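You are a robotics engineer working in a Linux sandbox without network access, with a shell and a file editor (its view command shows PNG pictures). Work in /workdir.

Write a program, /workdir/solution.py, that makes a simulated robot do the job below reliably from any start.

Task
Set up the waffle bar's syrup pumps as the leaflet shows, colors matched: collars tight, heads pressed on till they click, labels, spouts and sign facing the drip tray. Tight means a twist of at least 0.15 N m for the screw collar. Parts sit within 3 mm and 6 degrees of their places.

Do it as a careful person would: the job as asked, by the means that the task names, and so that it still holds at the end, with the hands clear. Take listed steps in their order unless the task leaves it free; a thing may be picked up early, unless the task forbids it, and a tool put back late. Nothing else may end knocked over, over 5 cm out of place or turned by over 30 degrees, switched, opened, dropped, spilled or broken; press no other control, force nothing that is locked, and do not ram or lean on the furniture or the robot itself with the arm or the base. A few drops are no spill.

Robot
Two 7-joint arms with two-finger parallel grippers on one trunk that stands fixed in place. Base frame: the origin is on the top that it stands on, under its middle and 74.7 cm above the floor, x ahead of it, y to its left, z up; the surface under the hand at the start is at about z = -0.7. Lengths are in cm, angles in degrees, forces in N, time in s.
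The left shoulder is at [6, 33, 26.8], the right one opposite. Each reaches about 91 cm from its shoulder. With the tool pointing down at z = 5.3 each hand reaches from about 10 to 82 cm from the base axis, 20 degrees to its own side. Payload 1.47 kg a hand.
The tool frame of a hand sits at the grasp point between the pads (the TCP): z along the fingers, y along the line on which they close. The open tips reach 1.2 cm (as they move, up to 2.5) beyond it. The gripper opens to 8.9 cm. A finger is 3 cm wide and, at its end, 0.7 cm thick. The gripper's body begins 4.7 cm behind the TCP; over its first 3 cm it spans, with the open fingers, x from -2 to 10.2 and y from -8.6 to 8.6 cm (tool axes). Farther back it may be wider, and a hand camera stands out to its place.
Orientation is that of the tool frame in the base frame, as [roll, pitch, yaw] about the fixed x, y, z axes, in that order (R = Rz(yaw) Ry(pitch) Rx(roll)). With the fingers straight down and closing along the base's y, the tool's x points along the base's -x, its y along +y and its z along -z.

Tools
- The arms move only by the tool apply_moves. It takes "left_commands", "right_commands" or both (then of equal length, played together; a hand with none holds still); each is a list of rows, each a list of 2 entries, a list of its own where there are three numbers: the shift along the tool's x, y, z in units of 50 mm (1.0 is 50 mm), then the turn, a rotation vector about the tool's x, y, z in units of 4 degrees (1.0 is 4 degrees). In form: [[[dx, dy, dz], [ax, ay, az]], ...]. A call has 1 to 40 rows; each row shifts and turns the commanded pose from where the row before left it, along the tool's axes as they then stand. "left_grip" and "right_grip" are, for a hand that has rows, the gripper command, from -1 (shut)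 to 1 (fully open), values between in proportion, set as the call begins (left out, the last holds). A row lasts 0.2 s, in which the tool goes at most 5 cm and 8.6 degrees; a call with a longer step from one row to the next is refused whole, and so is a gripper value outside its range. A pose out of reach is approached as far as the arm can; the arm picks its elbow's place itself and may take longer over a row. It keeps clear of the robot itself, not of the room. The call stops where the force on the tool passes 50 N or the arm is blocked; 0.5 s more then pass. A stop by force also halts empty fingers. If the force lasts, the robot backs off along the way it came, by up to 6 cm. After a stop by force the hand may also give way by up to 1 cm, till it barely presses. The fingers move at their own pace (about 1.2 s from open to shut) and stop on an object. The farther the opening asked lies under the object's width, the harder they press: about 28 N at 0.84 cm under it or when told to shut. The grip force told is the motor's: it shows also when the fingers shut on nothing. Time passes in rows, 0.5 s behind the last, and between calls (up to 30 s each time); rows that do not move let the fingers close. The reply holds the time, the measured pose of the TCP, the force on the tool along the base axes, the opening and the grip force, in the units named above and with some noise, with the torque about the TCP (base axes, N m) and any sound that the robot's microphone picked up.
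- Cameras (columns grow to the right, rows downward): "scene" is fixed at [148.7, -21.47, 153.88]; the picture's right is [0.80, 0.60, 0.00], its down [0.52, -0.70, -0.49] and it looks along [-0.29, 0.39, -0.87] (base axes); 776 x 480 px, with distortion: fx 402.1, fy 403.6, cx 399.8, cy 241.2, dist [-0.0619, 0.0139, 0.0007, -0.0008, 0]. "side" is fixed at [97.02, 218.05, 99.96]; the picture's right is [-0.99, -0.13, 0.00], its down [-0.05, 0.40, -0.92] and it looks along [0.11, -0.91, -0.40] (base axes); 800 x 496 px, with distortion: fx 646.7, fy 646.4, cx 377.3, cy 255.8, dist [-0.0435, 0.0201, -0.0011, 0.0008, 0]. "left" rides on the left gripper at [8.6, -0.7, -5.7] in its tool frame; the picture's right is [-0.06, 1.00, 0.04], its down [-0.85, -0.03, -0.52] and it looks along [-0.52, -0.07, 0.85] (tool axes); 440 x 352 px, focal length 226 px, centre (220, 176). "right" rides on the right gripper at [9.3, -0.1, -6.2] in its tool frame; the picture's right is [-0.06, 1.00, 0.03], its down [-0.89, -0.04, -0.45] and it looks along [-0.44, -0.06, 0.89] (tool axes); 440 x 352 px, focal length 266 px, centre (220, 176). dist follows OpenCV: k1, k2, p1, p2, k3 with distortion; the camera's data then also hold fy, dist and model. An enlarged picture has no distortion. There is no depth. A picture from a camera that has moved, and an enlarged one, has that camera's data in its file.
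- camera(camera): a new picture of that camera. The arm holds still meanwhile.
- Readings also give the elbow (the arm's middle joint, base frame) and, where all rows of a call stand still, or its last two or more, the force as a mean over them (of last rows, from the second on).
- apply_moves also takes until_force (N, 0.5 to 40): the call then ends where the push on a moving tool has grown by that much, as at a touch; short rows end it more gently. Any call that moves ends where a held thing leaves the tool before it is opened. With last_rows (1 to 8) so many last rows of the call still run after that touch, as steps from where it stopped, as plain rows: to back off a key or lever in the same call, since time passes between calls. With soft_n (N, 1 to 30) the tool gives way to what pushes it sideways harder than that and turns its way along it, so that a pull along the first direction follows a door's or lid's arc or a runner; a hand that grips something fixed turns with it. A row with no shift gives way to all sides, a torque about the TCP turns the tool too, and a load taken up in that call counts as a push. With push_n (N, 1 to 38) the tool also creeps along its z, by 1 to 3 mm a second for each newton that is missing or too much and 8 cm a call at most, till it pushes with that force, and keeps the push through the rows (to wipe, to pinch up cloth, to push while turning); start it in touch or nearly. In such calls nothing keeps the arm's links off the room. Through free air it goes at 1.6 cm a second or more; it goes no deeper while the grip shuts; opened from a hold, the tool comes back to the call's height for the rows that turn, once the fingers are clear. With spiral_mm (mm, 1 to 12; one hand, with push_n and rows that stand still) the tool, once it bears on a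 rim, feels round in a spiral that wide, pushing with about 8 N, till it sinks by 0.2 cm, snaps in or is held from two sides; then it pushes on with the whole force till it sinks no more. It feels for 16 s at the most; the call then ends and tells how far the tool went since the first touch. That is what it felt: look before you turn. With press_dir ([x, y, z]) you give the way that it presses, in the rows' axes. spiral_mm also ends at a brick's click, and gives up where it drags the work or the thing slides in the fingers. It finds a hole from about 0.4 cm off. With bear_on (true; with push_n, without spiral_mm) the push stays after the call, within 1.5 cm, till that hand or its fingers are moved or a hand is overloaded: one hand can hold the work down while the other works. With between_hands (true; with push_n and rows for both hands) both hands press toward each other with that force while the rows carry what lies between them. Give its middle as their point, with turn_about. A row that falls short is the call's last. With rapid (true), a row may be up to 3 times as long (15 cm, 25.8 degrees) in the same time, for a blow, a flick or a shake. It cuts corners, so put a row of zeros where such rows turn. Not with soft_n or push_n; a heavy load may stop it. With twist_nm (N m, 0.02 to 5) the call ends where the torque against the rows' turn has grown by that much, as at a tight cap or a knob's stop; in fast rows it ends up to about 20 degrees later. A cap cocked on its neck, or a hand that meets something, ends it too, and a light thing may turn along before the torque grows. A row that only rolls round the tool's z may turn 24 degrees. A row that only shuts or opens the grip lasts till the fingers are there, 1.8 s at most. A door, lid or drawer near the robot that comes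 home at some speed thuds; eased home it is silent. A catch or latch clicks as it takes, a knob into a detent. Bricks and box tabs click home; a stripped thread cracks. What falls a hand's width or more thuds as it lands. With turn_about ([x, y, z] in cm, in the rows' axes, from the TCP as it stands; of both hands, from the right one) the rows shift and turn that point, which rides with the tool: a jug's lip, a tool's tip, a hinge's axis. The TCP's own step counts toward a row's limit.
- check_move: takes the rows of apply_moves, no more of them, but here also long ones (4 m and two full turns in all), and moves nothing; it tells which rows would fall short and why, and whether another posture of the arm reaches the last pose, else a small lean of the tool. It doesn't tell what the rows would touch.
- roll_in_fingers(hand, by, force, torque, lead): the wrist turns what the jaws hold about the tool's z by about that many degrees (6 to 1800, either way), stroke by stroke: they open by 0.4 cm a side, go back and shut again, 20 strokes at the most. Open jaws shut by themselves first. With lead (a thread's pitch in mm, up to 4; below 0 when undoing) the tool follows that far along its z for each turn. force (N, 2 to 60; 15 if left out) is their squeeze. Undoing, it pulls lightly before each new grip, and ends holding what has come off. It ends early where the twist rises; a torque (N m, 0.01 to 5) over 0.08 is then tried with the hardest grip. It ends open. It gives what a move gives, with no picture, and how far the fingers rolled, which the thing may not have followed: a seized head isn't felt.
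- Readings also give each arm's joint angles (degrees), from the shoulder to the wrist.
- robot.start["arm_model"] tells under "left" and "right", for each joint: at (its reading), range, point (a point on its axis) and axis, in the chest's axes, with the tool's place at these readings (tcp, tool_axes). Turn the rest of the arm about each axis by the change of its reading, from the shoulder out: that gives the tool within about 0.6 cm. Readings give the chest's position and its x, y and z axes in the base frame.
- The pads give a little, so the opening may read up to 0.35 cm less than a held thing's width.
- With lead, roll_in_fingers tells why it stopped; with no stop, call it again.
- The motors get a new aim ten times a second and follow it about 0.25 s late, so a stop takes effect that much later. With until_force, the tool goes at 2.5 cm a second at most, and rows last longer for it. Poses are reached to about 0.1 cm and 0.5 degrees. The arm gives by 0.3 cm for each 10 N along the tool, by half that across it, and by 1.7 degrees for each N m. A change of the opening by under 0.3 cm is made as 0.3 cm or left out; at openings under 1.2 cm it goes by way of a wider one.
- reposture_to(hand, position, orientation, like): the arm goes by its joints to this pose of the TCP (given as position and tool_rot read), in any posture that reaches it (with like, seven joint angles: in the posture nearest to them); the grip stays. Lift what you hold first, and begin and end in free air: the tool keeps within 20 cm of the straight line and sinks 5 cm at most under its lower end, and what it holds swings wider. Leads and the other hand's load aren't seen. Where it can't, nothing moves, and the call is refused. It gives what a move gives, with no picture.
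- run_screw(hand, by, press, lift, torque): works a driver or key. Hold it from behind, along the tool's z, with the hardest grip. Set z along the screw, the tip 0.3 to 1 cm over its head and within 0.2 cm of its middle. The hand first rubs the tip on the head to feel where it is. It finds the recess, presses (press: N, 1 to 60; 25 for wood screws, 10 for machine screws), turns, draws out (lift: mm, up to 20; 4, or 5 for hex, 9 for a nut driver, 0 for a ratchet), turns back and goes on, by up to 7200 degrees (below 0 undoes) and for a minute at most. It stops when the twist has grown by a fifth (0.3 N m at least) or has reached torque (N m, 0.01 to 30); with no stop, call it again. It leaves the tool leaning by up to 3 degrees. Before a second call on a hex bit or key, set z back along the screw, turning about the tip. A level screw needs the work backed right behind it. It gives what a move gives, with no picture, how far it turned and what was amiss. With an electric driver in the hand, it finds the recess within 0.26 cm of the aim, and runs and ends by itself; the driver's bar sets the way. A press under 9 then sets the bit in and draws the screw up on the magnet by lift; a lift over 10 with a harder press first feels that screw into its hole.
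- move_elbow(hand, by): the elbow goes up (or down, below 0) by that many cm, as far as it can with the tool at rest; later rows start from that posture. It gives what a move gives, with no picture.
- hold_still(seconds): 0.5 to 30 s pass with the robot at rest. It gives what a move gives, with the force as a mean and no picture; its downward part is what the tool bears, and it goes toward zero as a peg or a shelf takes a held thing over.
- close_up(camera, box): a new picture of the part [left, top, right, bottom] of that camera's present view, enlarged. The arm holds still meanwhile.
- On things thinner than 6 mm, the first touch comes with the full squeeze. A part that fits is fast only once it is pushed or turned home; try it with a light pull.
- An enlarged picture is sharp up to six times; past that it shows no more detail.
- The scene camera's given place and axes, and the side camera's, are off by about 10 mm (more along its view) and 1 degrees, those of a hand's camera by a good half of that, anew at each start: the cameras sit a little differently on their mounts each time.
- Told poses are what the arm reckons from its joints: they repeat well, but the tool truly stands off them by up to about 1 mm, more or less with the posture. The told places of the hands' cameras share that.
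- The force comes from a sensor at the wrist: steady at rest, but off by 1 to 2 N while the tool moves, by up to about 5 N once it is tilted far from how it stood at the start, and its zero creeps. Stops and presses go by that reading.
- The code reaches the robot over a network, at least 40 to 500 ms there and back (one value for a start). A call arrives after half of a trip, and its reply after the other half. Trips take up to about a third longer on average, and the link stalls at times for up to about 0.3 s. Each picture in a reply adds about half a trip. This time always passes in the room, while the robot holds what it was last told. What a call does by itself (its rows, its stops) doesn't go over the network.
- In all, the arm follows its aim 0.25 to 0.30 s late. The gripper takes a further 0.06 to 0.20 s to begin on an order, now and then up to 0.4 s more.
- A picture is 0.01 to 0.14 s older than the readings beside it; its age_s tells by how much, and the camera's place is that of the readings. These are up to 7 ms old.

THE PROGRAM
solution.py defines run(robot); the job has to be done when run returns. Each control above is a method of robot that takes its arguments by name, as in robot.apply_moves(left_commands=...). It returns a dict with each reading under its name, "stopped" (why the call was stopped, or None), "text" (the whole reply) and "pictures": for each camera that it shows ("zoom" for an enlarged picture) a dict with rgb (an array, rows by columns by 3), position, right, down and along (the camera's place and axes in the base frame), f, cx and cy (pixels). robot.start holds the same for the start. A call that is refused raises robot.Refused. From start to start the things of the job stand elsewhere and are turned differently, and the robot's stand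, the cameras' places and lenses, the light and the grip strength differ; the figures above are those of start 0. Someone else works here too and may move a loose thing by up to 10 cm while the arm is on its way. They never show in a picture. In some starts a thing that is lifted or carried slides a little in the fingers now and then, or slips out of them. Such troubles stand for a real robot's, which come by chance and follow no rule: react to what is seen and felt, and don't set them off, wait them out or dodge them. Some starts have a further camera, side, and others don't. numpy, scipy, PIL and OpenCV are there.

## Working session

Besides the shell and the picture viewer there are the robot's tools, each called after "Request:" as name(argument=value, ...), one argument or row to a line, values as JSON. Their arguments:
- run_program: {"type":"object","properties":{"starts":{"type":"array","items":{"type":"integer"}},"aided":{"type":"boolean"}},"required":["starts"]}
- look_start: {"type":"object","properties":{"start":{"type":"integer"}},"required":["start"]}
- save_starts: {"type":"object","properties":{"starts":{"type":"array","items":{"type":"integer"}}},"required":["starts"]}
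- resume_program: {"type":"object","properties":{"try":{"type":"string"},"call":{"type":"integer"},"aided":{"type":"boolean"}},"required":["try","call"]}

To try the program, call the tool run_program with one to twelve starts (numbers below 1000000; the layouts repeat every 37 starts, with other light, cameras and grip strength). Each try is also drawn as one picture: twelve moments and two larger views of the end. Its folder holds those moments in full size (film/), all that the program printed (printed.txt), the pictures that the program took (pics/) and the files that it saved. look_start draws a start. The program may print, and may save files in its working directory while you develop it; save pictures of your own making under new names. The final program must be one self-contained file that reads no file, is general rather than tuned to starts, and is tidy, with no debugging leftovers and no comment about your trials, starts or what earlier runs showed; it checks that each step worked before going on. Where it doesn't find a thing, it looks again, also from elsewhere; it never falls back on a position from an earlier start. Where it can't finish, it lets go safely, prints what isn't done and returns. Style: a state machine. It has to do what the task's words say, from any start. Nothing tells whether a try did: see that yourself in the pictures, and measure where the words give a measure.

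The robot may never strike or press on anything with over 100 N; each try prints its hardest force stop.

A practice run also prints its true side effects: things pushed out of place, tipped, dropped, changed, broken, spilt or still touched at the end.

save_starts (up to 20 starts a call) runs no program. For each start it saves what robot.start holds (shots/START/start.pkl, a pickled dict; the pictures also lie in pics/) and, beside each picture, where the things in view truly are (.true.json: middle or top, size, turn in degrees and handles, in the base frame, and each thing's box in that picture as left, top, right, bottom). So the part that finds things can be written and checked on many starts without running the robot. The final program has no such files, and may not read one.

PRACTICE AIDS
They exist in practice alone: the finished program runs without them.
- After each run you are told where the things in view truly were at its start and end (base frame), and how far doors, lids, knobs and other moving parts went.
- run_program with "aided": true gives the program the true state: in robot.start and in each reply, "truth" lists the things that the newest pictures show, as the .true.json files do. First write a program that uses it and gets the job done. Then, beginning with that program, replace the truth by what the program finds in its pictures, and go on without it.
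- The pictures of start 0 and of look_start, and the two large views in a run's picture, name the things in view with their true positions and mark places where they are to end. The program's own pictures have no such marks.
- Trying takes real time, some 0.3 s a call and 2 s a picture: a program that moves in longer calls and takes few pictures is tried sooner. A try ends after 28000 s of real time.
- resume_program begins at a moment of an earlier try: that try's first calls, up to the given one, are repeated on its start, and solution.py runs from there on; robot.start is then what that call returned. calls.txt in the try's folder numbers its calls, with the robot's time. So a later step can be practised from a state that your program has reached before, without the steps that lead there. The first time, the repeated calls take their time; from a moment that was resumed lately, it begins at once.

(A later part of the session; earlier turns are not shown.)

Request:
run_program(
  starts=[149,150,151,156,158,162,165,166,167,175,176,182],
  aided=true,
)

```text
start 149: the program ran to its end; ended at 1613 s after 642 calls; force stops 0; side effects: none; picture: runs/026_start149/film.png
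truly, at the start (base frame, cm): maple syrup crock middle [25.6, -30.8, 3.6], turned -7.0 degrees; blueberry syrup crock middle [60.3, -49.7, 3.6], turned 115.0 degrees; strawberry syrup crock middle [30.9, -44.5, 4.1], turned -162.0 degrees; pump barrel middle [36.7, 30.3, 0.7], turned 21.0 degrees; pump barrel middle [44.2, 27.6, 5.0], turned -23.0 degrees; pump barrel middle [41.4, 40.2, 0.2], turned 97.0 degrees; long drip tray middle [57.1, -30.2, 0.8], turned 84.0 degrees; drip grate middle [60.1, -1.4, 0.6], turned 84.0 degrees; waffle bar sign middle [35.8, -36.5, 5.3], turned -96.0 degrees; screw collar middle [50.3, 20.5, 0.7], turned 58.0 degrees; screw collar middle [58.6, 28.9, 0.7], turned 89.0 degrees; screw collar middle [54.6, 40.2, -0.1], turned -178.0 degrees; orange pump head middle [62.1, 21.7, 1.1], turned 2.0 degrees; blue pump head middle [66.6, 40.5, 0.3], turned -88.0 degrees; red pump head middle [64.9, -4.2, 1.1], turned -17.0 degrees; syrup caddy middle [43.9, -1.9, 1.8], turned 84.0 degrees
truly, at the end (base frame, cm): maple syrup crock middle [38.2, -13.6, 5.6], turned 83.0 degrees; blueberry syrup crock middle [39.4, -5.1, 5.6], turned 83.0 degrees; strawberry syrup crock middle [40.5, 3.4, 5.6], turned 84.0 degrees; pump barrel middle [39.4, -5.1, 8.6], turned -57.0 degrees; pump barrel middle [38.2, -13.6, 8.6], turned 77.0 degrees; pump barrel middle [40.4, 3.4, 8.6], turned 102.0 degrees; long drip tray middle [47.3, -6.0, 1.5], turned -97.0 degrees; drip grate middle [47.4, -5.9, 2.5], turned -97.0 degrees; waffle bar sign middle [41.5, 11.5, 6.7], turned 83.0 degrees; screw collar middle [38.2, -13.6, 10.0], turned 144.0 degrees; screw collar middle [39.4, -5.1, 10.0], turned -77.0 degrees; screw collar middle [40.5, 3.4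, 10.0], turned -72.0 degrees; orange pump head middle [40.2, -13.9, 13.5], turned 83.0 degrees; blue pump head middle [41.4, -5.4, 13.5], turned 82.0 degrees; red pump head middle [42.4, 3.2, 13.5], turned 83.0 degrees
The syrup pumps are set up.
mem 252 calls 642 pics 185 real 2492s cpu 156s

start 150: the program ran to its end; ended at 1275 s after 649 calls; force stops 0; side effects: none; picture: runs/026_start150/film.png
truly, at the start (base frame, cm): maple syrup crock middle [35.9, -11.2, 4.9], turned 106.0 degrees; blueberry syrup crock middle [29.1, -27.7, 4.1], turned 21.0 degrees; strawberry syrup crock middle [46.6, -33.5, 4.1], turned -90.0 degrees; pump barrel middle [68.4, 38.6, 0.9], turned -89.0 degrees; pump barrel middle [40.8, 44.7, 1.5], turned 165.0 degrees; pump barrel middle [43.8, 56.9, 0.7], turned 54.0 degrees; long drip tray middle [60.7, -14.9, 1.3], turned 92.0 degrees; drip grate middle [59.7, 14.1, 1.1], turned 92.0 degrees; waffle bar sign middle [40.4, -24.1, 5.8], turned 92.0 degrees; screw collar middle [65.4, 30.7, 1.2], turned -117.0 degrees; screw collar middle [43.5, 37.5, 1.2], turned -149.0 degrees; screw collar middle [35.4, 36.2, 1.2], turned 132.0 degrees; orange pump head middle [57.8, 42.3, 1.6], turned -113.0 degrees; blue pump head middle [34.3, 52.2, 1.6], turned -147.0 degrees; red pump head middle [57.8, 33.7, 1.6], turned 67.0 degrees; syrup caddy middle [43.7, 11.3, 2.3], turned 92.0 degrees
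truly, at the end (base frame, cm): maple syrup crock middle [40.3, -1.1, 6.1], turned 93.0 degrees; blueberry syrup crock middle [40.0, 7.4, 6.1], turned 93.0 degrees; strawberry syrup crock middle [39.7, 15.9, 6.1], turned 92.0 degrees; pump barrel middle [40.0, 7.4, 9.1], turned 151.0 degrees; pump barrel middle [40.2, -1.1, 9.1], turned -34.0 degrees; pump barrel middle [39.7, 15.9, 9.1], turned 128.0 degrees; long drip tray middle [47.9, 7.6, 2.0], turned -88.0 degrees; drip grate middle [48.0, 7.6, 3.0], turned 92.0 degrees; waffle bar sign middle [39.4, 24.2, 7.2], turned 92.0 degrees; screw collar middle [40.3, -1.1, 10.5], turned -177.0 degrees; screw collar middle [40.0, 7.4, 10.5], turned 106.0 degrees; screw collar middle [39.7, 15.9, 10.5], turned -47.0 degrees; orange pump head middle [42.2, -1.0, 14.0], turned 93.0 degrees; blue pump head middle [42.0, 7.5, 14.0], turned 91.0 degrees; red pump head middle [41.7, 15.9, 14.0], turned 91.0 degrees
The syrup pumps are set up.
mem 251 calls 649 pics 191 real 2133s cpu 139s

start 151: the program ran to its end; ended at 1508 s after 664 calls; force stops 0; side effects: none; picture: runs/026_start151/film.png
truly, at the start (base frame, cm): maple syrup crock middle [24.5, -27.1, 4.4], turned -164.0 degrees; blueberry syrup crock middle [34.1, -27.0, 5.2], turned -57.0 degrees; strawberry syrup crock middle [45.2, -30.9, 5.2], turned 88.0 degrees; pump barrel middle [33.6, 18.8, 1.8], turned 162.0 degrees; pump barrel middle [53.6, 20.7, 1.8], turned -80.0 degrees; pump barrel middle [42.0, 35.6, 1.8], turned 44.0 degrees; long drip tray middle [56.2, -29.8, 1.6], turned 88.0 degrees; drip grate middle [57.3, -0.8, 1.4], turned 88.0 degrees; waffle bar sign middle [35.4, -37.6, 6.1], turned 86.0 degrees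; screw collar middle [33.4, 31.0, 1.5], turned -72.0 degrees; screw collar middle [49.2, 25.0, 1.5], turned -51.0 degrees; screw collar middle [61.3, 37.5, 1.4], turned 98.0 degrees; orange pump head middle [54.6, 26.3, 2.0], turned -111.0 degrees; blue pump head middle [53.2, 36.6, 2.0], turned 93.0 degrees; red pump head middle [65.2, 19.4, 2.0], turned 90.0 degrees; syrup caddy middle [41.0, -2.5, 2.6], turned 88.0 degrees
truly, at the end (base frame, cm): maple syrup crock middle [36.8, -14.7, 6.4], turned 87.0 degrees; blueberry syrup crock middle [37.0, -6.2, 6.4], turned 88.0 degrees; strawberry syrup crock middle [37.4, 2.3, 6.4], turned 89.0 degrees; pump barrel middle [37.4, 2.3, 9.4], turned -120.0 degrees; pump barrel middle [36.8, -14.7, 9.4], turned -10.0 degrees; pump barrel middle [37.1, -6.2, 9.4], turned -25.0 degrees; long drip tray middle [45.1, -6.4, 2.3], turned 88.0 degrees; drip grate middle [45.2, -6.4, 3.3], turned 88.0 degrees; waffle bar sign middle [37.7, 10.6, 7.5], turned 88.0 degrees; screw collar middle [37.0, -6.2, 10.8], turned -78.0 degrees; screw collar middle [36.8, -14.7, 10.8], turned -106.0 degrees; screw collar middle [37.4, 2.3, 10.8], turned -1.0 degrees; orange pump head middle [38.8, -14.8, 14.3], turned 88.0 degrees; blue pump head middle [39.1, -6.3, 14.3], turned 88.0 degrees; red pump head middle [39.4, 2.3, 14.3], turned 89.0 degrees
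red pump's barrel: the part is not where it was
The syrup pumps are set up.
mem 251 calls 664 pics 193 real 2381s cpu 157s

start 156: the program ran to its end; ended at 1460 s after 670 calls; force stops 0; side effects: none; picture: runs/026_start156/film.png
truly, at the start (base frame, cm): maple syrup crock middle [29.8, -26.0, 3.7], turned -150.0 degrees; blueberry syrup crock middle [50.5, -28.9, 4.5], turned 86.0 degrees; strawberry syrup crock middle [45.7, -36.8, 4.0], turned -27.0 degrees; pump barrel middle [47.1, 28.0, 5.1], turned -170.0 degrees; pump barrel middle [53.2, 59.0, 0.3], turned -38.0 degrees; pump barrel middle [64.3, 49.7, 0.4], turned 123.0 degrees; long drip tray middle [62.1, -19.1, 0.9], turned 86.0 degrees; drip grate middle [63.9, 9.8, 0.7], turned 86.0 degrees; waffle bar sign middle [41.1, -26.3, 5.4], turned -94.0 degrees; screw collar middle [56.4, 28.5, 0.8], turned 169.0 degrees; screw collar middle [41.7, 46.9, 0.8], turned 70.0 degrees; screw collar middle [55.2, 36.3, 0.8], turned -35.0 degrees; orange pump head middle [68.2, 27.2, 1.2], turned 143.0 degrees; blue pump head middle [49.1, 54.3, 0.4], turned 170.0 degrees; red pump head middle [63.4, 41.1, 1.2], turned -119.0 degrees; syrup bar leaflet middle [23.5, 12.0, 12.4], turned 83.0 degrees
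truly, at the end (base frame, cm): maple syrup crock middle [43.0, -3.4, 5.7], turned 88.0 degrees; blueberry syrup crock middle [43.6, 5.2, 5.7], turned 86.0 degrees; strawberry syrup crock middle [44.1, 13.6, 5.7], turned 88.0 degrees; pump barrel middle [43.0, -3.4, 8.7], turned -75.0 degrees; pump barrel middle [44.1, 13.5, 8.7], turned -180.0 degrees; pump barrel middle [43.6, 5.1, 8.7], turned -33.0 degrees; long drip tray middle [51.5, 4.7, 1.6], turned -94.0 degrees; drip grate middle [51.6, 4.8, 2.6], turned 86.0 degrees; waffle bar sign middle [44.6, 21.8, 6.8], turned 87.0 degrees; screw collar middle [44.1, 13.6, 10.1], turned -166.0 degrees; screw collar middle [43.0, -3.4, 10.1], turned 72.0 degrees; screw collar middle [43.6, 5.2, 10.1], turned 172.0 degrees; orange pump head middle [45.0, -3.5, 13.6], turned 86.0 degrees; blue pump head middle [45.6, 5.0, 13.6], turned 87.0 degrees; red pump head middle [46.1, 13.4, 13.6], turned 86.0 degrees
blue pump's barrel: the left arm has no free way
blue pump's barrel: the left arm has no free way
red pump's barrel: the left arm has no free way
blue pump's collar: the part is not where it was
The syrup pumps are set up.
mem 248 calls 670 pics 205 real 2274s cpu 162s

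start 158: the program ran to its end; ended at 1414 s after 706 calls; force stops 0; side effects: none; picture: runs/026_start158/film.png
truly, at the start (base frame, cm): maple syrup crock middle [41.7, -20.2, 5.1], turned 39.0 degrees; blueberry syrup crock middle [40.4, -39.4, 4.6], turned 28.0 degrees; strawberry syrup crock middle [53.2, -20.8, 5.1], turned 95.0 degrees; pump barrel middle [65.0, 35.3, 1.6], turned -96.0 degrees; pump barrel middle [41.8, 30.6, 1.6], turned 176.0 degrees; pump barrel middle [40.2, 38.3, 5.7], turned -110.0 degrees; long drip tray middle [64.0, -18.4, 1.5], turned 95.0 degrees; drip grate middle [61.6, 10.5, 1.3], turned 95.0 degrees; waffle bar sign middle [44.3, -28.6, 6.0], turned -85.0 degrees; screw collar middle [51.5, 27.0, 1.4], turned 66.0 degrees; screw collar middle [49.5, 47.5, 1.4], turned -168.0 degrees; screw collar middle [38.4, 44.5, 1.4], turned -174.0 degrees; orange pump head middle [47.3, 34.8, 1.8], turned -28.0 degrees; blue pump head middle [61.6, 41.1, 1.8], turned -145.0 degrees; red pump head middle [70.4, 17.4, 1.0], turned 15.0 degrees; syrup caddy middle [45.7, 6.9, 2.5], turned 95.0 degrees
truly, at the end (base frame, cm): maple syrup crock middle [42.9, -5.7, 6.3], turned 95.0 degrees; blueberry syrup crock middle [42.2, 2.7, 6.3], turned 95.0 degrees; strawberry syrup crock middle [41.4, 11.2, 6.3], turned 96.0 degrees; pump barrel middle [41.5, 11.3, 9.3], turned -15.0 degrees; pump barrel middle [42.2, 2.8, 9.3], turned -66.0 degrees; pump barrel middle [42.9, -5.7, 9.3], turned 93.0 degrees; long drip tray middle [50.1, 3.6, 2.2], turned 95.0 degrees; drip grate middle [50.2, 3.7, 3.2], turned -85.0 degrees; waffle bar sign middle [40.8, 19.5, 7.4], turned 95.0 degrees; screw collar middle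 [41.4, 11.2, 10.7], turned 106.0 degrees; screw collar middle [42.2, 2.7, 10.7], turned 93.0 degrees; screw collar middle [42.9, -5.7, 10.7], turned -102.0 degrees; orange pump head middle [44.9, -5.5, 14.2], turned 95.0 degrees; blue pump head middle [44.2, 3.0, 14.2], turned 95.0 degrees; red pump head middle [43.4, 11.5, 14.2], turned 96.0 degrees
tray: the part is not where it was
tray: the part is not where it was
tray: the part is not where it was
tray: the part is not where it was
The syrup pumps are set up.
mem 252 calls 706 pics 227 real 2283s cpu 189s

start 162: the program ran to its end; ended at 1567 s after 637 calls; force stops 0; side effects: none; picture: runs/026_start162/film.png
truly, at the start (base frame, cm): maple syrup crock middle [39.2, -17.3, 5.2], turned -102.0 degrees; blueberry syrup crock middle [39.3, -38.0, 4.8], turned 29.0 degrees; strawberry syrup crock middle [34.1, -25.1, 4.9], turned 175.0 degrees; pump barrel middle [55.2, 27.2, 1.8], turned -107.0 degrees; pump barrel middle [55.0, 43.0, 1.8], turned -80.0 degrees; pump barrel middle [52.1, 53.3, 1.0], turned 21.0 degrees; long drip tray middle [66.2, -22.0, 1.6], turned -98.0 degrees; drip grate middle [64.0, 8.2, 1.4], turned 86.0 degrees; waffle bar sign middle [41.1, -27.9, 6.1], turned -94.0 degrees; screw collar middle [70.4, 38.0, 1.5], turned -50.0 degrees; screw collar middle [43.0, 46.0, 1.5], turned -34.0 degrees; screw collar middle [52.7, 34.4, 1.5], turned 23.0 degrees; orange pump head middle [40.6, 38.7, 2.0], turned -38.0 degrees; blue pump head middle [64.4, 44.7, 2.0], turned 31.0 degrees; red pump head middle [39.6, 32.1, 1.2], turned 71.0 degrees; syrup bar leaflet middle [21.1, 5.0, 13.2], turned 83.0 degrees
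truly, at the end (base frame, cm): maple syrup crock middle [43.0, -5.6, 6.4], turned 87.0 degrees; blueberry syrup crock middle [43.5, 2.9, 6.4], turned 88.0 degrees; strawberry syrup crock middle [43.9, 11.5, 6.4], turned 88.0 degrees; pump barrel middle [43.5, 3.0, 9.4], turned -55.0 degrees; pump barrel middle [43.0, -5.6, 9.4], turned 124.0 degrees; pump barrel middle [44.0, 11.5, 9.4], turned 128.0 degrees; long drip tray middle [51.4, 2.4, 2.3], turned 87.0 degrees; drip grate middle [51.5, 2.4, 3.3], turned 87.0 degrees; waffle bar sign middle [44.4, 19.7, 7.5], turned 86.0 degrees; screw collar middle [43.0, -5.6, 10.8], turned 164.0 degrees; screw collar middle [43.9, 11.5, 10.8], turned 90.0 degrees; screw collar middle [43.5, 2.9, 10.8], turned 38.0 degrees; orange pump head middle [45.0, -5.7, 14.3], turned 86.0 degrees; blue pump head middle [45.5, 2.9, 14.3], turned 87.0 degrees; red pump head middle [45.9, 11.3, 14.3], turned 86.0 degrees; folded orange t-shirt middle [39.9, 51.2, -13.6]
The syrup pumps are set up.
mem 251 calls 637 pics 185 real 2380s cpu 153s

start 165: the program ran to its end; ended at 835 s after 367 calls; force stops 0; side effects: none; picture: runs/026_start165/film.png
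truly, at the start (base frame, cm): maple syrup crock middle [30.3, -43.0, 4.2], turned -164.0 degrees; blueberry syrup crock middle [48.6, -48.9, 4.0], turned -121.0 degrees; strawberry syrup crock middle [48.2, -31.7, 4.4], turned 84.0 degrees; pump barrel middle [70.2, 27.3, 1.0], turned 90.0 degrees; pump barrel middle [62.3, 18.0, 1.0], turned -3.0 degrees; pump barrel middle [41.7, 21.0, 1.0], turned -112.0 degrees; long drip tray middle [63.4, -31.1, 0.8], turned 81.0 degrees; drip grate middle [62.1, -2.4, 0.6], turned 84.0 degrees; waffle bar sign middle [38.1, -37.8, 5.3], turned -96.0 degrees; screw collar middle [50.5, 18.2, 0.7], turned 123.0 degrees; screw collar middle [42.2, 40.5, -0.1], turned 9.0 degrees; screw collar middle [56.1, 33.2, 0.7], turned -75.0 degrees; orange pump head middle [49.7, 36.3, 1.2], turned -178.0 degrees; blue pump head middle [67.4, 33.6, 1.2], turned 178.0 degrees; red pump head middle [51.6, 28.2, 1.2], turned -64.0 degrees; syrup caddy middle [45.8, -3.1, 1.8], turned 84.0 degrees
truly, at the end (base frame, cm): maple syrup crock middle [40.8, -14.9, 5.6], turned 84.0 degrees; blueberry syrup crock middle [41.7, -6.5, 5.6], turned 85.0 degrees; strawberry syrup crock middle [42.5, 2.0, 5.6], turned 84.0 degrees; pump barrel middle [70.2, 27.3, 1.0], turned 90.0 degrees; pump barrel middle [42.5, 2.0, 8.6], turned -60.0 degrees; pump barrel middle [41.7, -6.5, 8.6], turned -41.0 degrees; long drip tray middle [49.6, -7.2, 1.5], turned -96.0 degrees; drip grate middle [49.7, -7.1, 2.5], turned -96.0 degrees; waffle bar sign middle [38.1, -37.8, 5.3], turned -96.0 degrees; screw collar middle [50.5, 18.2, 0.7], turned 123.0 degrees; screw collar middle [42.2, 40.5, -0.1], turned 9.0 degrees; screw collar middle [56.1, 33.2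, 0.7], turned -75.0 degrees; orange pump head middle [49.7, 36.3, 1.2], turned -178.0 degrees; blue pump head middle [67.4, 33.6, 1.2], turned 178.0 degrees; red pump head middle [51.6, 28.2, 1.2], turned -64.0 degrees
orange pump's barrel: the left arm has no free way
orange pump's barrel: the left arm has no free way
orange pump's barrel: the left arm has no free way
orange pump's barrel: the left arm has no free way
orange pump's barrel: the left arm has no free way
orange pump's barrel: the left arm has no free way
orange pump's barrel: the left arm has no free way
orange pump's barrel: the left arm has no free way
orange pump's barrel: the left arm has no free way
Not done: orange pump's barrel, orange pump's collar, blue pump's collar, red pump's collar, orange pump's head, blue pump's head, red pump's head, sign.
mem 251 calls 367 pics 127 real 1308s cpu 139s

start 166: the program ran to its end; ended at 1485 s after 754 calls; force stops 0; side effects: none; picture: runs/026_start166/film.png
truly, at the start (base frame, cm): maple syrup crock middle [40.2, -22.1, 5.3], turned -65.0 degrees; blueberry syrup crock middle [52.9, -32.7, 5.3], turned 96.0 degrees; strawberry syrup crock middle [32.9, -35.2, 4.5], turned 2.0 degrees; pump barrel middle [31.1, 30.7, 1.5], turned -71.0 degrees; pump barrel middle [37.2, 30.5, 5.9], turned -84.0 degrees; pump barrel middle [36.9, 46.1, 1.2], turned -166.0 degrees; long drip tray middle [62.8, -21.2, 1.7], turned 96.0 degrees; drip grate middle [60.0, 7.6, 1.5], turned 96.0 degrees; waffle bar sign middle [43.2, -31.7, 6.2], turned -84.0 degrees; screw collar middle [53.0, 27.7, 1.6], turned 32.0 degrees; screw collar middle [44.6, 36.7, 1.6], turned -167.0 degrees; screw collar middle [43.0, 46.2, 0.8], turned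 104.0 degrees; orange pump head middle [30.1, 38.4, 2.0], turned -123.0 degrees; blue pump head middle [54.1, 42.8, 2.0], turned -91.0 degrees; red pump head middle [67.4, 25.3, 2.0], turned 86.0 degrees; syrup caddy middle [44.2, 3.8, 2.7], turned 96.0 degrees
truly, at the end (base frame, cm): maple syrup crock middle [41.6, -8.8, 6.5], turned 96.0 degrees; blueberry syrup crock middle [40.8, -0.3, 6.5], turned 96.0 degrees; strawberry syrup crock middle [40.0, 8.1, 6.5], turned 96.0 degrees; pump barrel middle [40.8, -0.4, 9.5], turned 17.0 degrees; pump barrel middle [41.6, -8.8, 9.5], turned 14.0 degrees; pump barrel middle [40.0, 8.1, 9.5], turned -34.0 degrees; long drip tray middle [48.7, 0.4, 2.4], turned -84.0 degrees; drip grate middle [48.7, 0.4, 3.4], turned 96.0 degrees; waffle bar sign middle [39.1, 16.3, 7.6], turned 96.0 degrees; screw collar middle [40.8, -0.3, 10.8], turned 61.0 degrees; screw collar middle [41.6, -8.8, 10.8], turned 135.0 degrees; screw collar middle [40.0, 8.1, 10.8], turned -98.0 degrees; orange pump head middle [43.6, -8.6, 14.4], turned 95.0 degrees; blue pump head middle [42.8, -0.2, 14.4], turned 96.0 degrees; red pump head middle [42.0, 8.3, 14.4], turned 95.0 degrees
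The syrup pumps are set up.
mem 267 calls 754 pics 234 real 2417s cpu 175s

start 167: the program ran to its end; ended at 1281 s after 673 calls; force stops 0; side effects: none; picture: runs/026_start167/film.png
truly, at the start (base frame, cm): maple syrup crock middle [40.1, -18.0, 4.7], turned -100.0 degrees; blueberry syrup crock middle [54.2, -37.4, 3.9], turned -31.0 degrees; strawberry syrup crock middle [50.9, -19.8, 4.7], turned 97.0 degrees; pump barrel middle [28.2, 41.4, 1.0], turned 156.0 degrees; pump barrel middle [35.7, 37.2, 1.3], turned -67.0 degrees; pump barrel middle [48.2, 43.0, 1.3], turned -163.0 degrees; long drip tray middle [61.6, -17.0, 1.1], turned 97.0 degrees; drip grate middle [58.3, 11.8, 0.9], turned 97.0 degrees; waffle bar sign middle [42.3, -27.8, 5.6], turned -83.0 degrees; screw collar middle [41.4, 27.5, 1.0], turned 101.0 degrees; screw collar middle [51.5, 53.2, 0.2], turned -41.0 degrees; screw collar middle [36.7, 38.1, 4.2], turned -110.0 degrees; orange pump head middle [49.7, 35.6, 1.4], turned 72.0 degrees; blue pump head middle [44.0, 48.1, 1.4], turned 158.0 degrees; red pump head middle [58.7, 37.4, 1.4], turned 81.0 degrees; syrup caddy middle [42.5, 7.7, 2.1], turned 97.0 degrees
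truly, at the end (base frame, cm): maple syrup crock middle [40.1, -4.8, 5.9], turned 97.0 degrees; blueberry syrup crock middle [39.2, 3.6, 5.9], turned 96.0 degrees; strawberry syrup crock middle [38.2, 12.0, 5.9], turned 97.0 degrees; pump barrel middle [39.2, 3.6, 8.9], turned -50.0 degrees; pump barrel middle [35.7, 37.2, 1.3], turned -67.0 degrees; pump barrel middle [40.2, -4.7, 8.9], turned -63.0 degrees; long drip tray middle [47.1, 4.5, 1.8], turned 97.0 degrees; drip grate middle [47.2, 4.6, 2.8], turned 97.0 degrees; waffle bar sign middle [42.3, -27.8, 5.6], turned -83.0 degrees; screw collar middle [41.4, 27.5, 1.0], turned 101.0 degrees; screw collar middle [51.5, 53.2, 0.2], turned -41.0 degrees; screw collar middle [36.7, 38.1, 4.2], turned -110.0 degrees; orange pump head middle [49.7, 35.6, 1.4], turned 72.0 degrees; blue pump head middle [44.0, 48.1, 1.4], turned 157.0 degrees; red pump head middle [58.7, 37.4, 1.4], turned 81.0 degrees
Not done: red pump's barrel, orange pump's collar, blue pump's collar, red pump's collar, orange pump's head, blue pump's head, red pump's head, sign.
mem 267 calls 673 pics 282 real 1811s cpu 264s

start 175: the program ran to its end; ended at 1345 s after 665 calls; force stops 0; side effects: none; picture: runs/026_start175/film.png
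truly, at the start (base frame, cm): maple syrup crock middle [34.8, -40.1, 4.8], turned -116.0 degrees; blueberry syrup crock middle [30.9, -26.2, 4.3], turned 49.0 degrees; strawberry syrup crock middle [53.5, -44.8, 4.3], turned 35.0 degrees; pump barrel middle [36.1, 20.8, 1.6], turned -179.0 degrees; pump barrel middle [55.4, 33.1, 1.6], turned 74.0 degrees; pump barrel middle [33.4, 43.6, 0.8], turned 78.0 degrees; long drip tray middle [62.0, -25.2, 1.5], turned 92.0 degrees; drip grate middle [65.7, 4.6, 1.3], turned -86.0 degrees; waffle bar sign middle [41.8, -34.3, 6.0], turned -88.0 degrees; screw collar middle [43.8, 23.8, 1.4], turned 120.0 degrees; screw collar middle [47.6, 30.5, 1.4], turned -100.0 degrees; screw collar middle [35.8, 39.0, 1.4], turned -110.0 degrees; orange pump head middle [45.9, 42.3, 1.0], turned 87.0 degrees; blue pump head middle [57.5, 38.8, 1.8], turned 115.0 degrees; red pump head middle [68.3, 28.0, 1.0], turned -138.0 degrees; syrup caddy middle [45.2, 1.1, 2.5], turned 92.0 degrees
truly, at the end (base frame, cm): maple syrup crock middle [41.7, -11.3, 6.3], turned 92.0 degrees; blueberry syrup crock middle [41.4, -2.7, 6.3], turned 93.0 degrees; strawberry syrup crock middle [41.2, 5.7, 6.3], turned 92.0 degrees; pump barrel middle [41.7, -11.2, 9.3], turned -37.0 degrees; pump barrel middle [41.4, -2.8, 9.3], turned -33.0 degrees; pump barrel middle [41.2, 5.7, 9.3], turned -17.0 degrees; long drip tray middle [49.4, -2.7, 2.2], turned -88.0 degrees; drip grate middle [49.5, -2.7, 3.2], turned -88.0 degrees; waffle bar sign middle [41.0, 14.0, 7.4], turned 92.0 degrees; screw collar middle [41.7, -11.3, 10.6], turned 22.0 degrees; screw collar middle [41.4, -2.7, 10.6], turned 113.0 degrees; screw collar middle [41.2, 5.7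, 10.6], turned 163.0 degrees; orange pump head middle [43.7, -11.2, 14.2], turned 92.0 degrees; blue pump head middle [43.4, -2.7, 14.2], turned 92.0 degrees; red pump head middle [43.2, 5.7, 14.2], turned 92.0 degrees
survey: the caddy's labels can't be read
The syrup pumps are set up.
mem 252 calls 665 pics 207 real 2190s cpu 202s

start 176: the program ran to its end; ended at 1492 s after 634 calls; force stops 0; side effects: none; picture: runs/026_start176/film.png
truly, at the start (base frame, cm): maple syrup crock middle [43.3, -30.0, 5.3], turned -90.0 degrees; blueberry syrup crock middle [38.7, -50.9, 4.5], turned -20.0 degrees; strawberry syrup crock middle [34.8, -34.8, 4.5], turned -90.0 degrees; pump barrel middle [42.4, 14.4, 5.9], turned -165.0 degrees; pump barrel middle [50.8, 15.6, 1.8], turned 94.0 degrees; pump barrel middle [59.7, 37.3, 1.2], turned 117.0 degrees; long drip tray middle [65.0, -32.2, 1.7], turned 93.0 degrees; drip grate middle [63.7, -3.2, 1.5], turned 93.0 degrees; waffle bar sign middle [44.9, -41.6, 6.2], turned -87.0 degrees; screw collar middle [68.5, 11.8, 1.6], turned 47.0 degrees; screw collar middle [54.1, 35.5, 1.3], turned 66.0 degrees; screw collar middle [44.8, 33.7, 1.6], turned -136.0 degrees; orange pump head middle [65.8, 23.0, 2.0], turned 14.0 degrees; blue pump head middle [61.6, 16.5, 2.0], turned 71.0 degrees; red pump head middle [36.2, 26.8, 2.0], turned -38.0 degrees; syrup bar leaflet middle [21.4, -5.8, 13.2], turned 93.0 degrees
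truly, at the end (base frame, cm): maple syrup crock middle [44.1, -18.7, 6.5], turned 93.0 degrees; blueberry syrup crock middle [43.9, -10.2, 6.5], turned 92.0 degrees; strawberry syrup crock middle [43.6, -1.7, 6.5], turned 92.0 degrees; pump barrel middle [44.1, -18.7, 9.5], turned 48.0 degrees; pump barrel middle [43.9, -10.2, 9.5], turned -36.0 degrees; pump barrel middle [43.5, -1.7, 9.5], turned -113.0 degrees; long drip tray middle [51.8, -10.0, 2.4], turned -88.0 degrees; drip grate middle [51.9, -10.1, 3.4], turned -88.0 degrees; waffle bar sign middle [43.2, 6.6, 7.6], turned 92.0 degrees; screw collar middle [44.1, -18.7, 10.8], turned 20.0 degrees; screw collar middle [43.6, -1.7, 10.8], turned -27.0 degrees; screw collar middle [43.9, -10.2, 10.8], turned 51.0 degrees; orange pump head middle [46.1, -18.6, 14.4], turned 92.0 degrees; blue pump head middle [45.9, -10.1, 14.4], turned 92.0 degrees; red pump head middle [45.5, -1.6, 14.4], turned 93.0 degrees
The syrup pumps are set up.
mem 250 calls 634 pics 185 real 2324s cpu 145s

start 182: the program ran to its end; ended at 1527 s after 703 calls; force stops 1, the hardest at 50 N; side effects: none; picture: runs/026_start182/film.png
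truly, at the start (base frame, cm): maple syrup crock middle [37.0, -14.1, 5.0], turned 82.0 degrees; blueberry syrup crock middle [30.6, -26.8, 4.7], turned 62.0 degrees; strawberry syrup crock middle [43.3, -36.5, 4.2], turned -162.0 degrees; pump barrel middle [32.3, 38.5, 0.8], turned 7.0 degrees; pump barrel middle [50.8, 38.0, 1.6], turned -112.0 degrees; pump barrel middle [43.5, 34.1, 1.6], turned -8.0 degrees; long drip tray middle [63.0, -24.0, 1.4], turned -86.0 degrees; drip grate middle [60.3, 11.3, 1.2], turned 88.0 degrees; waffle bar sign middle [38.7, -25.5, 5.9], turned 87.0 degrees; screw collar middle [34.8, 52.7, 0.5], turned 10.0 degrees; screw collar middle [45.3, 54.4, 0.5], turned -78.0 degrees; screw collar middle [36.2, 31.4, 1.3], turned -57.0 degrees; orange pump head middle [65.2, 31.8, 1.8], turned -84.0 degrees; blue pump head middle [60.6, 47.2, 1.8], turned -116.0 degrees; red pump head middle [62.7, 40.0, 1.8], turned 164.0 degrees; syrup caddy middle [44.1, 9.6, 2.4], turned 88.0 degrees
truly, at the end (base frame, cm): maple syrup crock middle [40.0, -2.6, 6.2], turned 89.0 degrees; blueberry syrup crock middle [40.2, 5.9, 6.2], turned 89.0 degrees; strawberry syrup crock middle [40.5, 14.4, 6.2], turned 90.0 degrees; pump barrel middle [40.5, 14.4, 9.2], turned 74.0 degrees; pump barrel middle [40.2, 5.9, 9.2], turned -42.0 degrees; pump barrel middle [40.0, -2.6, 9.2], turned -8.0 degrees; long drip tray middle [48.2, 5.8, 2.1], turned 88.0 degrees; drip grate middle [48.3, 5.7, 3.1], turned 88.0 degrees; waffle bar sign middle [40.7, 22.6, 7.3], turned 89.0 degrees; screw collar middle [40.5, 14.4, 10.6], turned 165.0 degrees; screw collar middle [40.2, 5.9, 10.6], turned -45.0 degrees; screw collar middle [40.0, -2.6, 10.6],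 turned 156.0 degrees; orange pump head middle [42.0, -2.7, 14.1], turned 88.0 degrees; blue pump head middle [42.2, 5.8, 14.1], turned 88.0 degrees; red pump head middle [42.5, 14.3, 14.1], turned 88.0 degrees; folded orange t-shirt middle [37.7, 55.3, -13.8]
sign: the part does not go in
sign: the right arm has no free way
The syrup pumps are set up.
mem 252 calls 703 pics 201 real 2452s cpu 156s
```

```bash
cd /workdir
python dev/sum.py '026*' 9 | cut -c1-150
```

```text
# 026_start149 The syrup pumps are set up. mem 252 calls 642 pics 185 real 2492s cpu 156s
    94 grate: spiral
    161 blue crock: spiral
# 026_start150 The syrup pumps are set up. mem 251 calls 649 pics 191 real 2133s cpu 139s
    95 grate: spiral
    196 red crock: spiral
    262 blue barrel:  SLID 0.17 0.53 vs grasp [0.24 0.   0.21] [  0.  -10.8  -0.4] ERR[ 0.01  0.15 -0.08] tilt 10.8/13 yaw 135.0
    300 red barrel:  SLID 0.28 0.48 vs grasp [0.08 0.02 0.39] [ 0.   0.7 -0.8] ERR[-0.11 -0.06 -0.05] tilt 1.0/1 yaw -67.0
    457 orange head:  SLID 0.12 0.51 vs grasp [-0.11 -0.02 -0.13] [-0.1  1.5 -7.3] ERR[ 0.06 -0.11 -0.04] tilt 1.7/2 yaw 100.0
    632 sign: spiral
# 026_start151 The syrup pumps are set up. mem 251 calls 664 pics 193 real 2381s cpu 157s
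    100 grate: spiral
    291 red barrel/pick:  the part is not where it was
    314 red barrel/carry_over: REFUSED 1.    4.   93.   53.  110. -134.] it found no way there; nothing moved
    316 red barrel/carry_over: REFUSED 1.    4.   93.   53.  110. -134.] it found no way there; nothing moved
# 026_start156 The syrup pumps are set up. mem 248 calls 670 pics 205 real 2274s cpu 162s
    95 grate: spiral
    130 orange crock: spiral
    246 blue barrel/pick:  the left arm has no free way
    255 blue barrel/pick:  the left arm has no free way
    298 red barrel/pick:  the left arm has no free way
    353 orange collar:  SLID 0.16 0.44 vs grasp [ 0.27 -0.   -0.12] [ 0.  -9.1  0. ] ERR[-0.09  0.03 -0.03] tilt 9.1/0 yaw 87.0
    385 blue collar/pick:  the part is not where it was
    645 sign:  SLID 0.56 0.79 vs grasp [0.01 0.01 0.75] [-0.   0.7  0.2] ERR[ 0.04 -0.07 -0.21] tilt 0.7/0 yaw 86.0
    653 sign: spiral
# 026_start158 The syrup pumps are set up. mem 252 calls 706 pics 227 real 2283s cpu 189s
    61 tray/trace:  the part is not where it was
    79 tray/trace:  the part is not where it was
    97 tray/trace:  the part is not where it was
    115 tray/trace:  the part is not where it was
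    179 grate: spiral
# 026_start162 The syrup pumps are set up. mem 251 calls 637 pics 185 real 2380s cpu 153s
    95 grate: spiral
    130 orange crock: spiral
# 026_start165 Not done: orange pump's barrel, orange pump's collar, blue pump's collar, red pump's collar, orange pump's head, blue pump's head, red 
    106 grate: spiral
    140 orange crock: spiral
    224 orange barrel/pick:  the left arm has no free way
    233 orange barrel/pick:  the left arm has no free way
    242 orange barrel/pick:  the left arm has no free way
    321 orange barrel/pick:  the left arm has no free way
    330 orange barrel/pick:  the left arm has no free way
    339 orange barrel/pick:  the left arm has no free way
    348 orange barrel/pick:  the left arm has no free way
# 026_start166 The syrup pumps are set up. mem 267 calls 754 pics 234 real 2417s cpu 175s
    1 None/survey: {'the left upper arm leant on something, up to 4 N': ''}
    43 None: seek
    83 None: seek
    172 grate:  SLID 0.28 0.8 vs grasp [-0.01 -0.02  0.34] [0.1 0.1 0.3] ERR[-0.05 -0.16  0.01] tilt 0.2/0 yaw -84.0
    211 orange crock:  SLID 0.26 0.72 vs grasp [-0.02  0.    0.47] [ 0.  -0.9 -0. ] ERR[-0.02 -0.02 -0.01] tilt 0.8/0 yaw 96.0
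    344 blue barrel: hand_over
    400 red barrel:  SLID 0.35 0.48 vs grasp [-0.15 -0.03  0.1 ] [-0.   0.   0.5] ERR[-0.03 -0.13  0.12] tilt 0.5/1 yaw -49.0
    557 orange head:  SLID 0.12 0.36 vs grasp [-0.05 -0.03 -0.17] [-0.1 -2.6  7.5] ERR[-0.16  0.04 -0.15] tilt 2.8/2 yaw 87.0
    737 sign: spiral
# 026_start167 Not done: red pump's barrel, orange pump's collar, blue pump's collar, red pump's collar, orange pump's head, blue pump's head, red pum
    31 None/survey: {'the left upper arm leant on something, up to 5 N': ''}
    36 None: seek
    70 None: seek
    354 red barrel: seek
    388 red barrel: seek
    422 red barrel: seek
    456 red barrel: seek
    497 red barrel: seek
    536 red barrel: seek
# 026_start175 The syrup pumps are set up. mem 252 calls 665 pics 207 real 2190s cpu 202s
    42 None/read_labels:  the caddy's labels can't be read
    100 tray:  SLID 0.35 0.69 vs grasp [-0.09 -0.   -0.2 ] [ 0.1 -0.3  0.8] ERR[-0.02  0.04  0.31] tilt 0.3/1 yaw -88.0
    108 tray: spiral
    271 orange barrel/carry_over: REFUSED 5.    7.  110.   76.   79. -133.] it found no way there; nothing moved
    273 orange barrel/carry_over: REFUSED 1.    6.  109.   75.   81. -129.] it found no way there; nothing moved
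    275 orange barrel/carry_over: REFUSED 6.    5.  107.   75.   83. -123.] it found no way there; nothing moved
# 026_start176 The syrup pumps are set up. mem 250 calls 634 pics 185 real 2324s cpu 145s
    94 grate: spiral
# 026_start182 The syrup pumps are set up. mem 252 calls 703 pics 201 real 2452s cpu 156s
    95 grate: spiral
    127 orange crock:  SLID 0.2 0.83 vs grasp [ 0.03 -0.    0.68] [-0. -0. -0.] ERR[-0.06  0.02  0.01] tilt 0.1/0 yaw 88.0
    165 blue crock:  SLID 0.17 0.61 vs grasp [ 0.04 -0.01  0.55] [-0.1 -0.9  0.1] ERR[-0.11  0.   -0.06] tilt 1.0/1 yaw 88.0
    605 red head/press: {'stopped': 'the force on the tool passed its limit at 50 N (the readings are from after the stop)', 'heard': 'snap'}
    639 sign: spiral
    639 sign/insert:  the part does not go in
    653 sign:  SLID 0.65 0.8 vs grasp [-0.3   0.01  0.42] [ 0.1  9.  -0.1] ERR[-0.01  0.01  1.46] tilt 9.2/4 yaw 88.0
    653 sign/carry_over:  the right arm has no free way
    653 sign: put_down
```

View /workdir/runs/026_start182/film.png

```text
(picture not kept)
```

```bash
cd /workdir && wc -l src/*.py dev/*.py && ls
```

```text
    95 src/p1_base.py
   158 src/p2_shapes.py
    55 src/p3_arm.py
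   221 src/p4_sight.py
   150 src/p5_find.py
   184 src/p6_move.py
   168 src/p7_plan.py
   632 src/p8_job.py
    94 dev/aid.py
    51 dev/ba0.py
    75 dev/core.py
    13 dev/data.py
    31 dev/e1.py
     9 dev/e10.py
    37 dev/e2.py
    49 dev/e3.py
    23 dev/e4.py
    38 dev/e5.py
    22 dev/e6.py
    16 dev/e7.py
    17 dev/e8.py
    23 dev/e9.py
    13 dev/ed.py
    30 dev/exp.py
   105 dev/fake.py
    29 dev/full.py
    68 dev/lib0.py
    17 dev/mk_pairs.py
    11 dev/mont.py
    20 dev/ortho.py
    10 dev/show.py
    20 dev/sum.py
    14 dev/t_aff.py
    18 dev/t_cal.py
    12 dev/t_close.py
    25 dev/t_col.py
    21 dev/t_col2.py
    37 dev/t_find.py
    26 dev/t_fing.py
     9 dev/t_fix.py
    20 dev/t_hold.py
    10 dev/t_hold2.py
    22 dev/t_lab.py
     5 dev/t_leaf.py
    11 dev/t_moved.py
    11 dev/t_or.py
    17 dev/t_parts.py
    17 dev/t_plan.py
    26 dev/t_slide.py
    24 dev/t_sur.py
    23 dev/t_tray.py
    45 dev/t_tune.py
    12 dev/t_x.py
    14 dev/t_y.py
    75 dev/tmp_survey.py
     8 dev/truth.py
     8 dev/v.py
   145 dev/wrap.py
  3139 total
__pycache__
dev
mk.sh
old
pics
runs
shots
solution.py
src
start0
tmp
```

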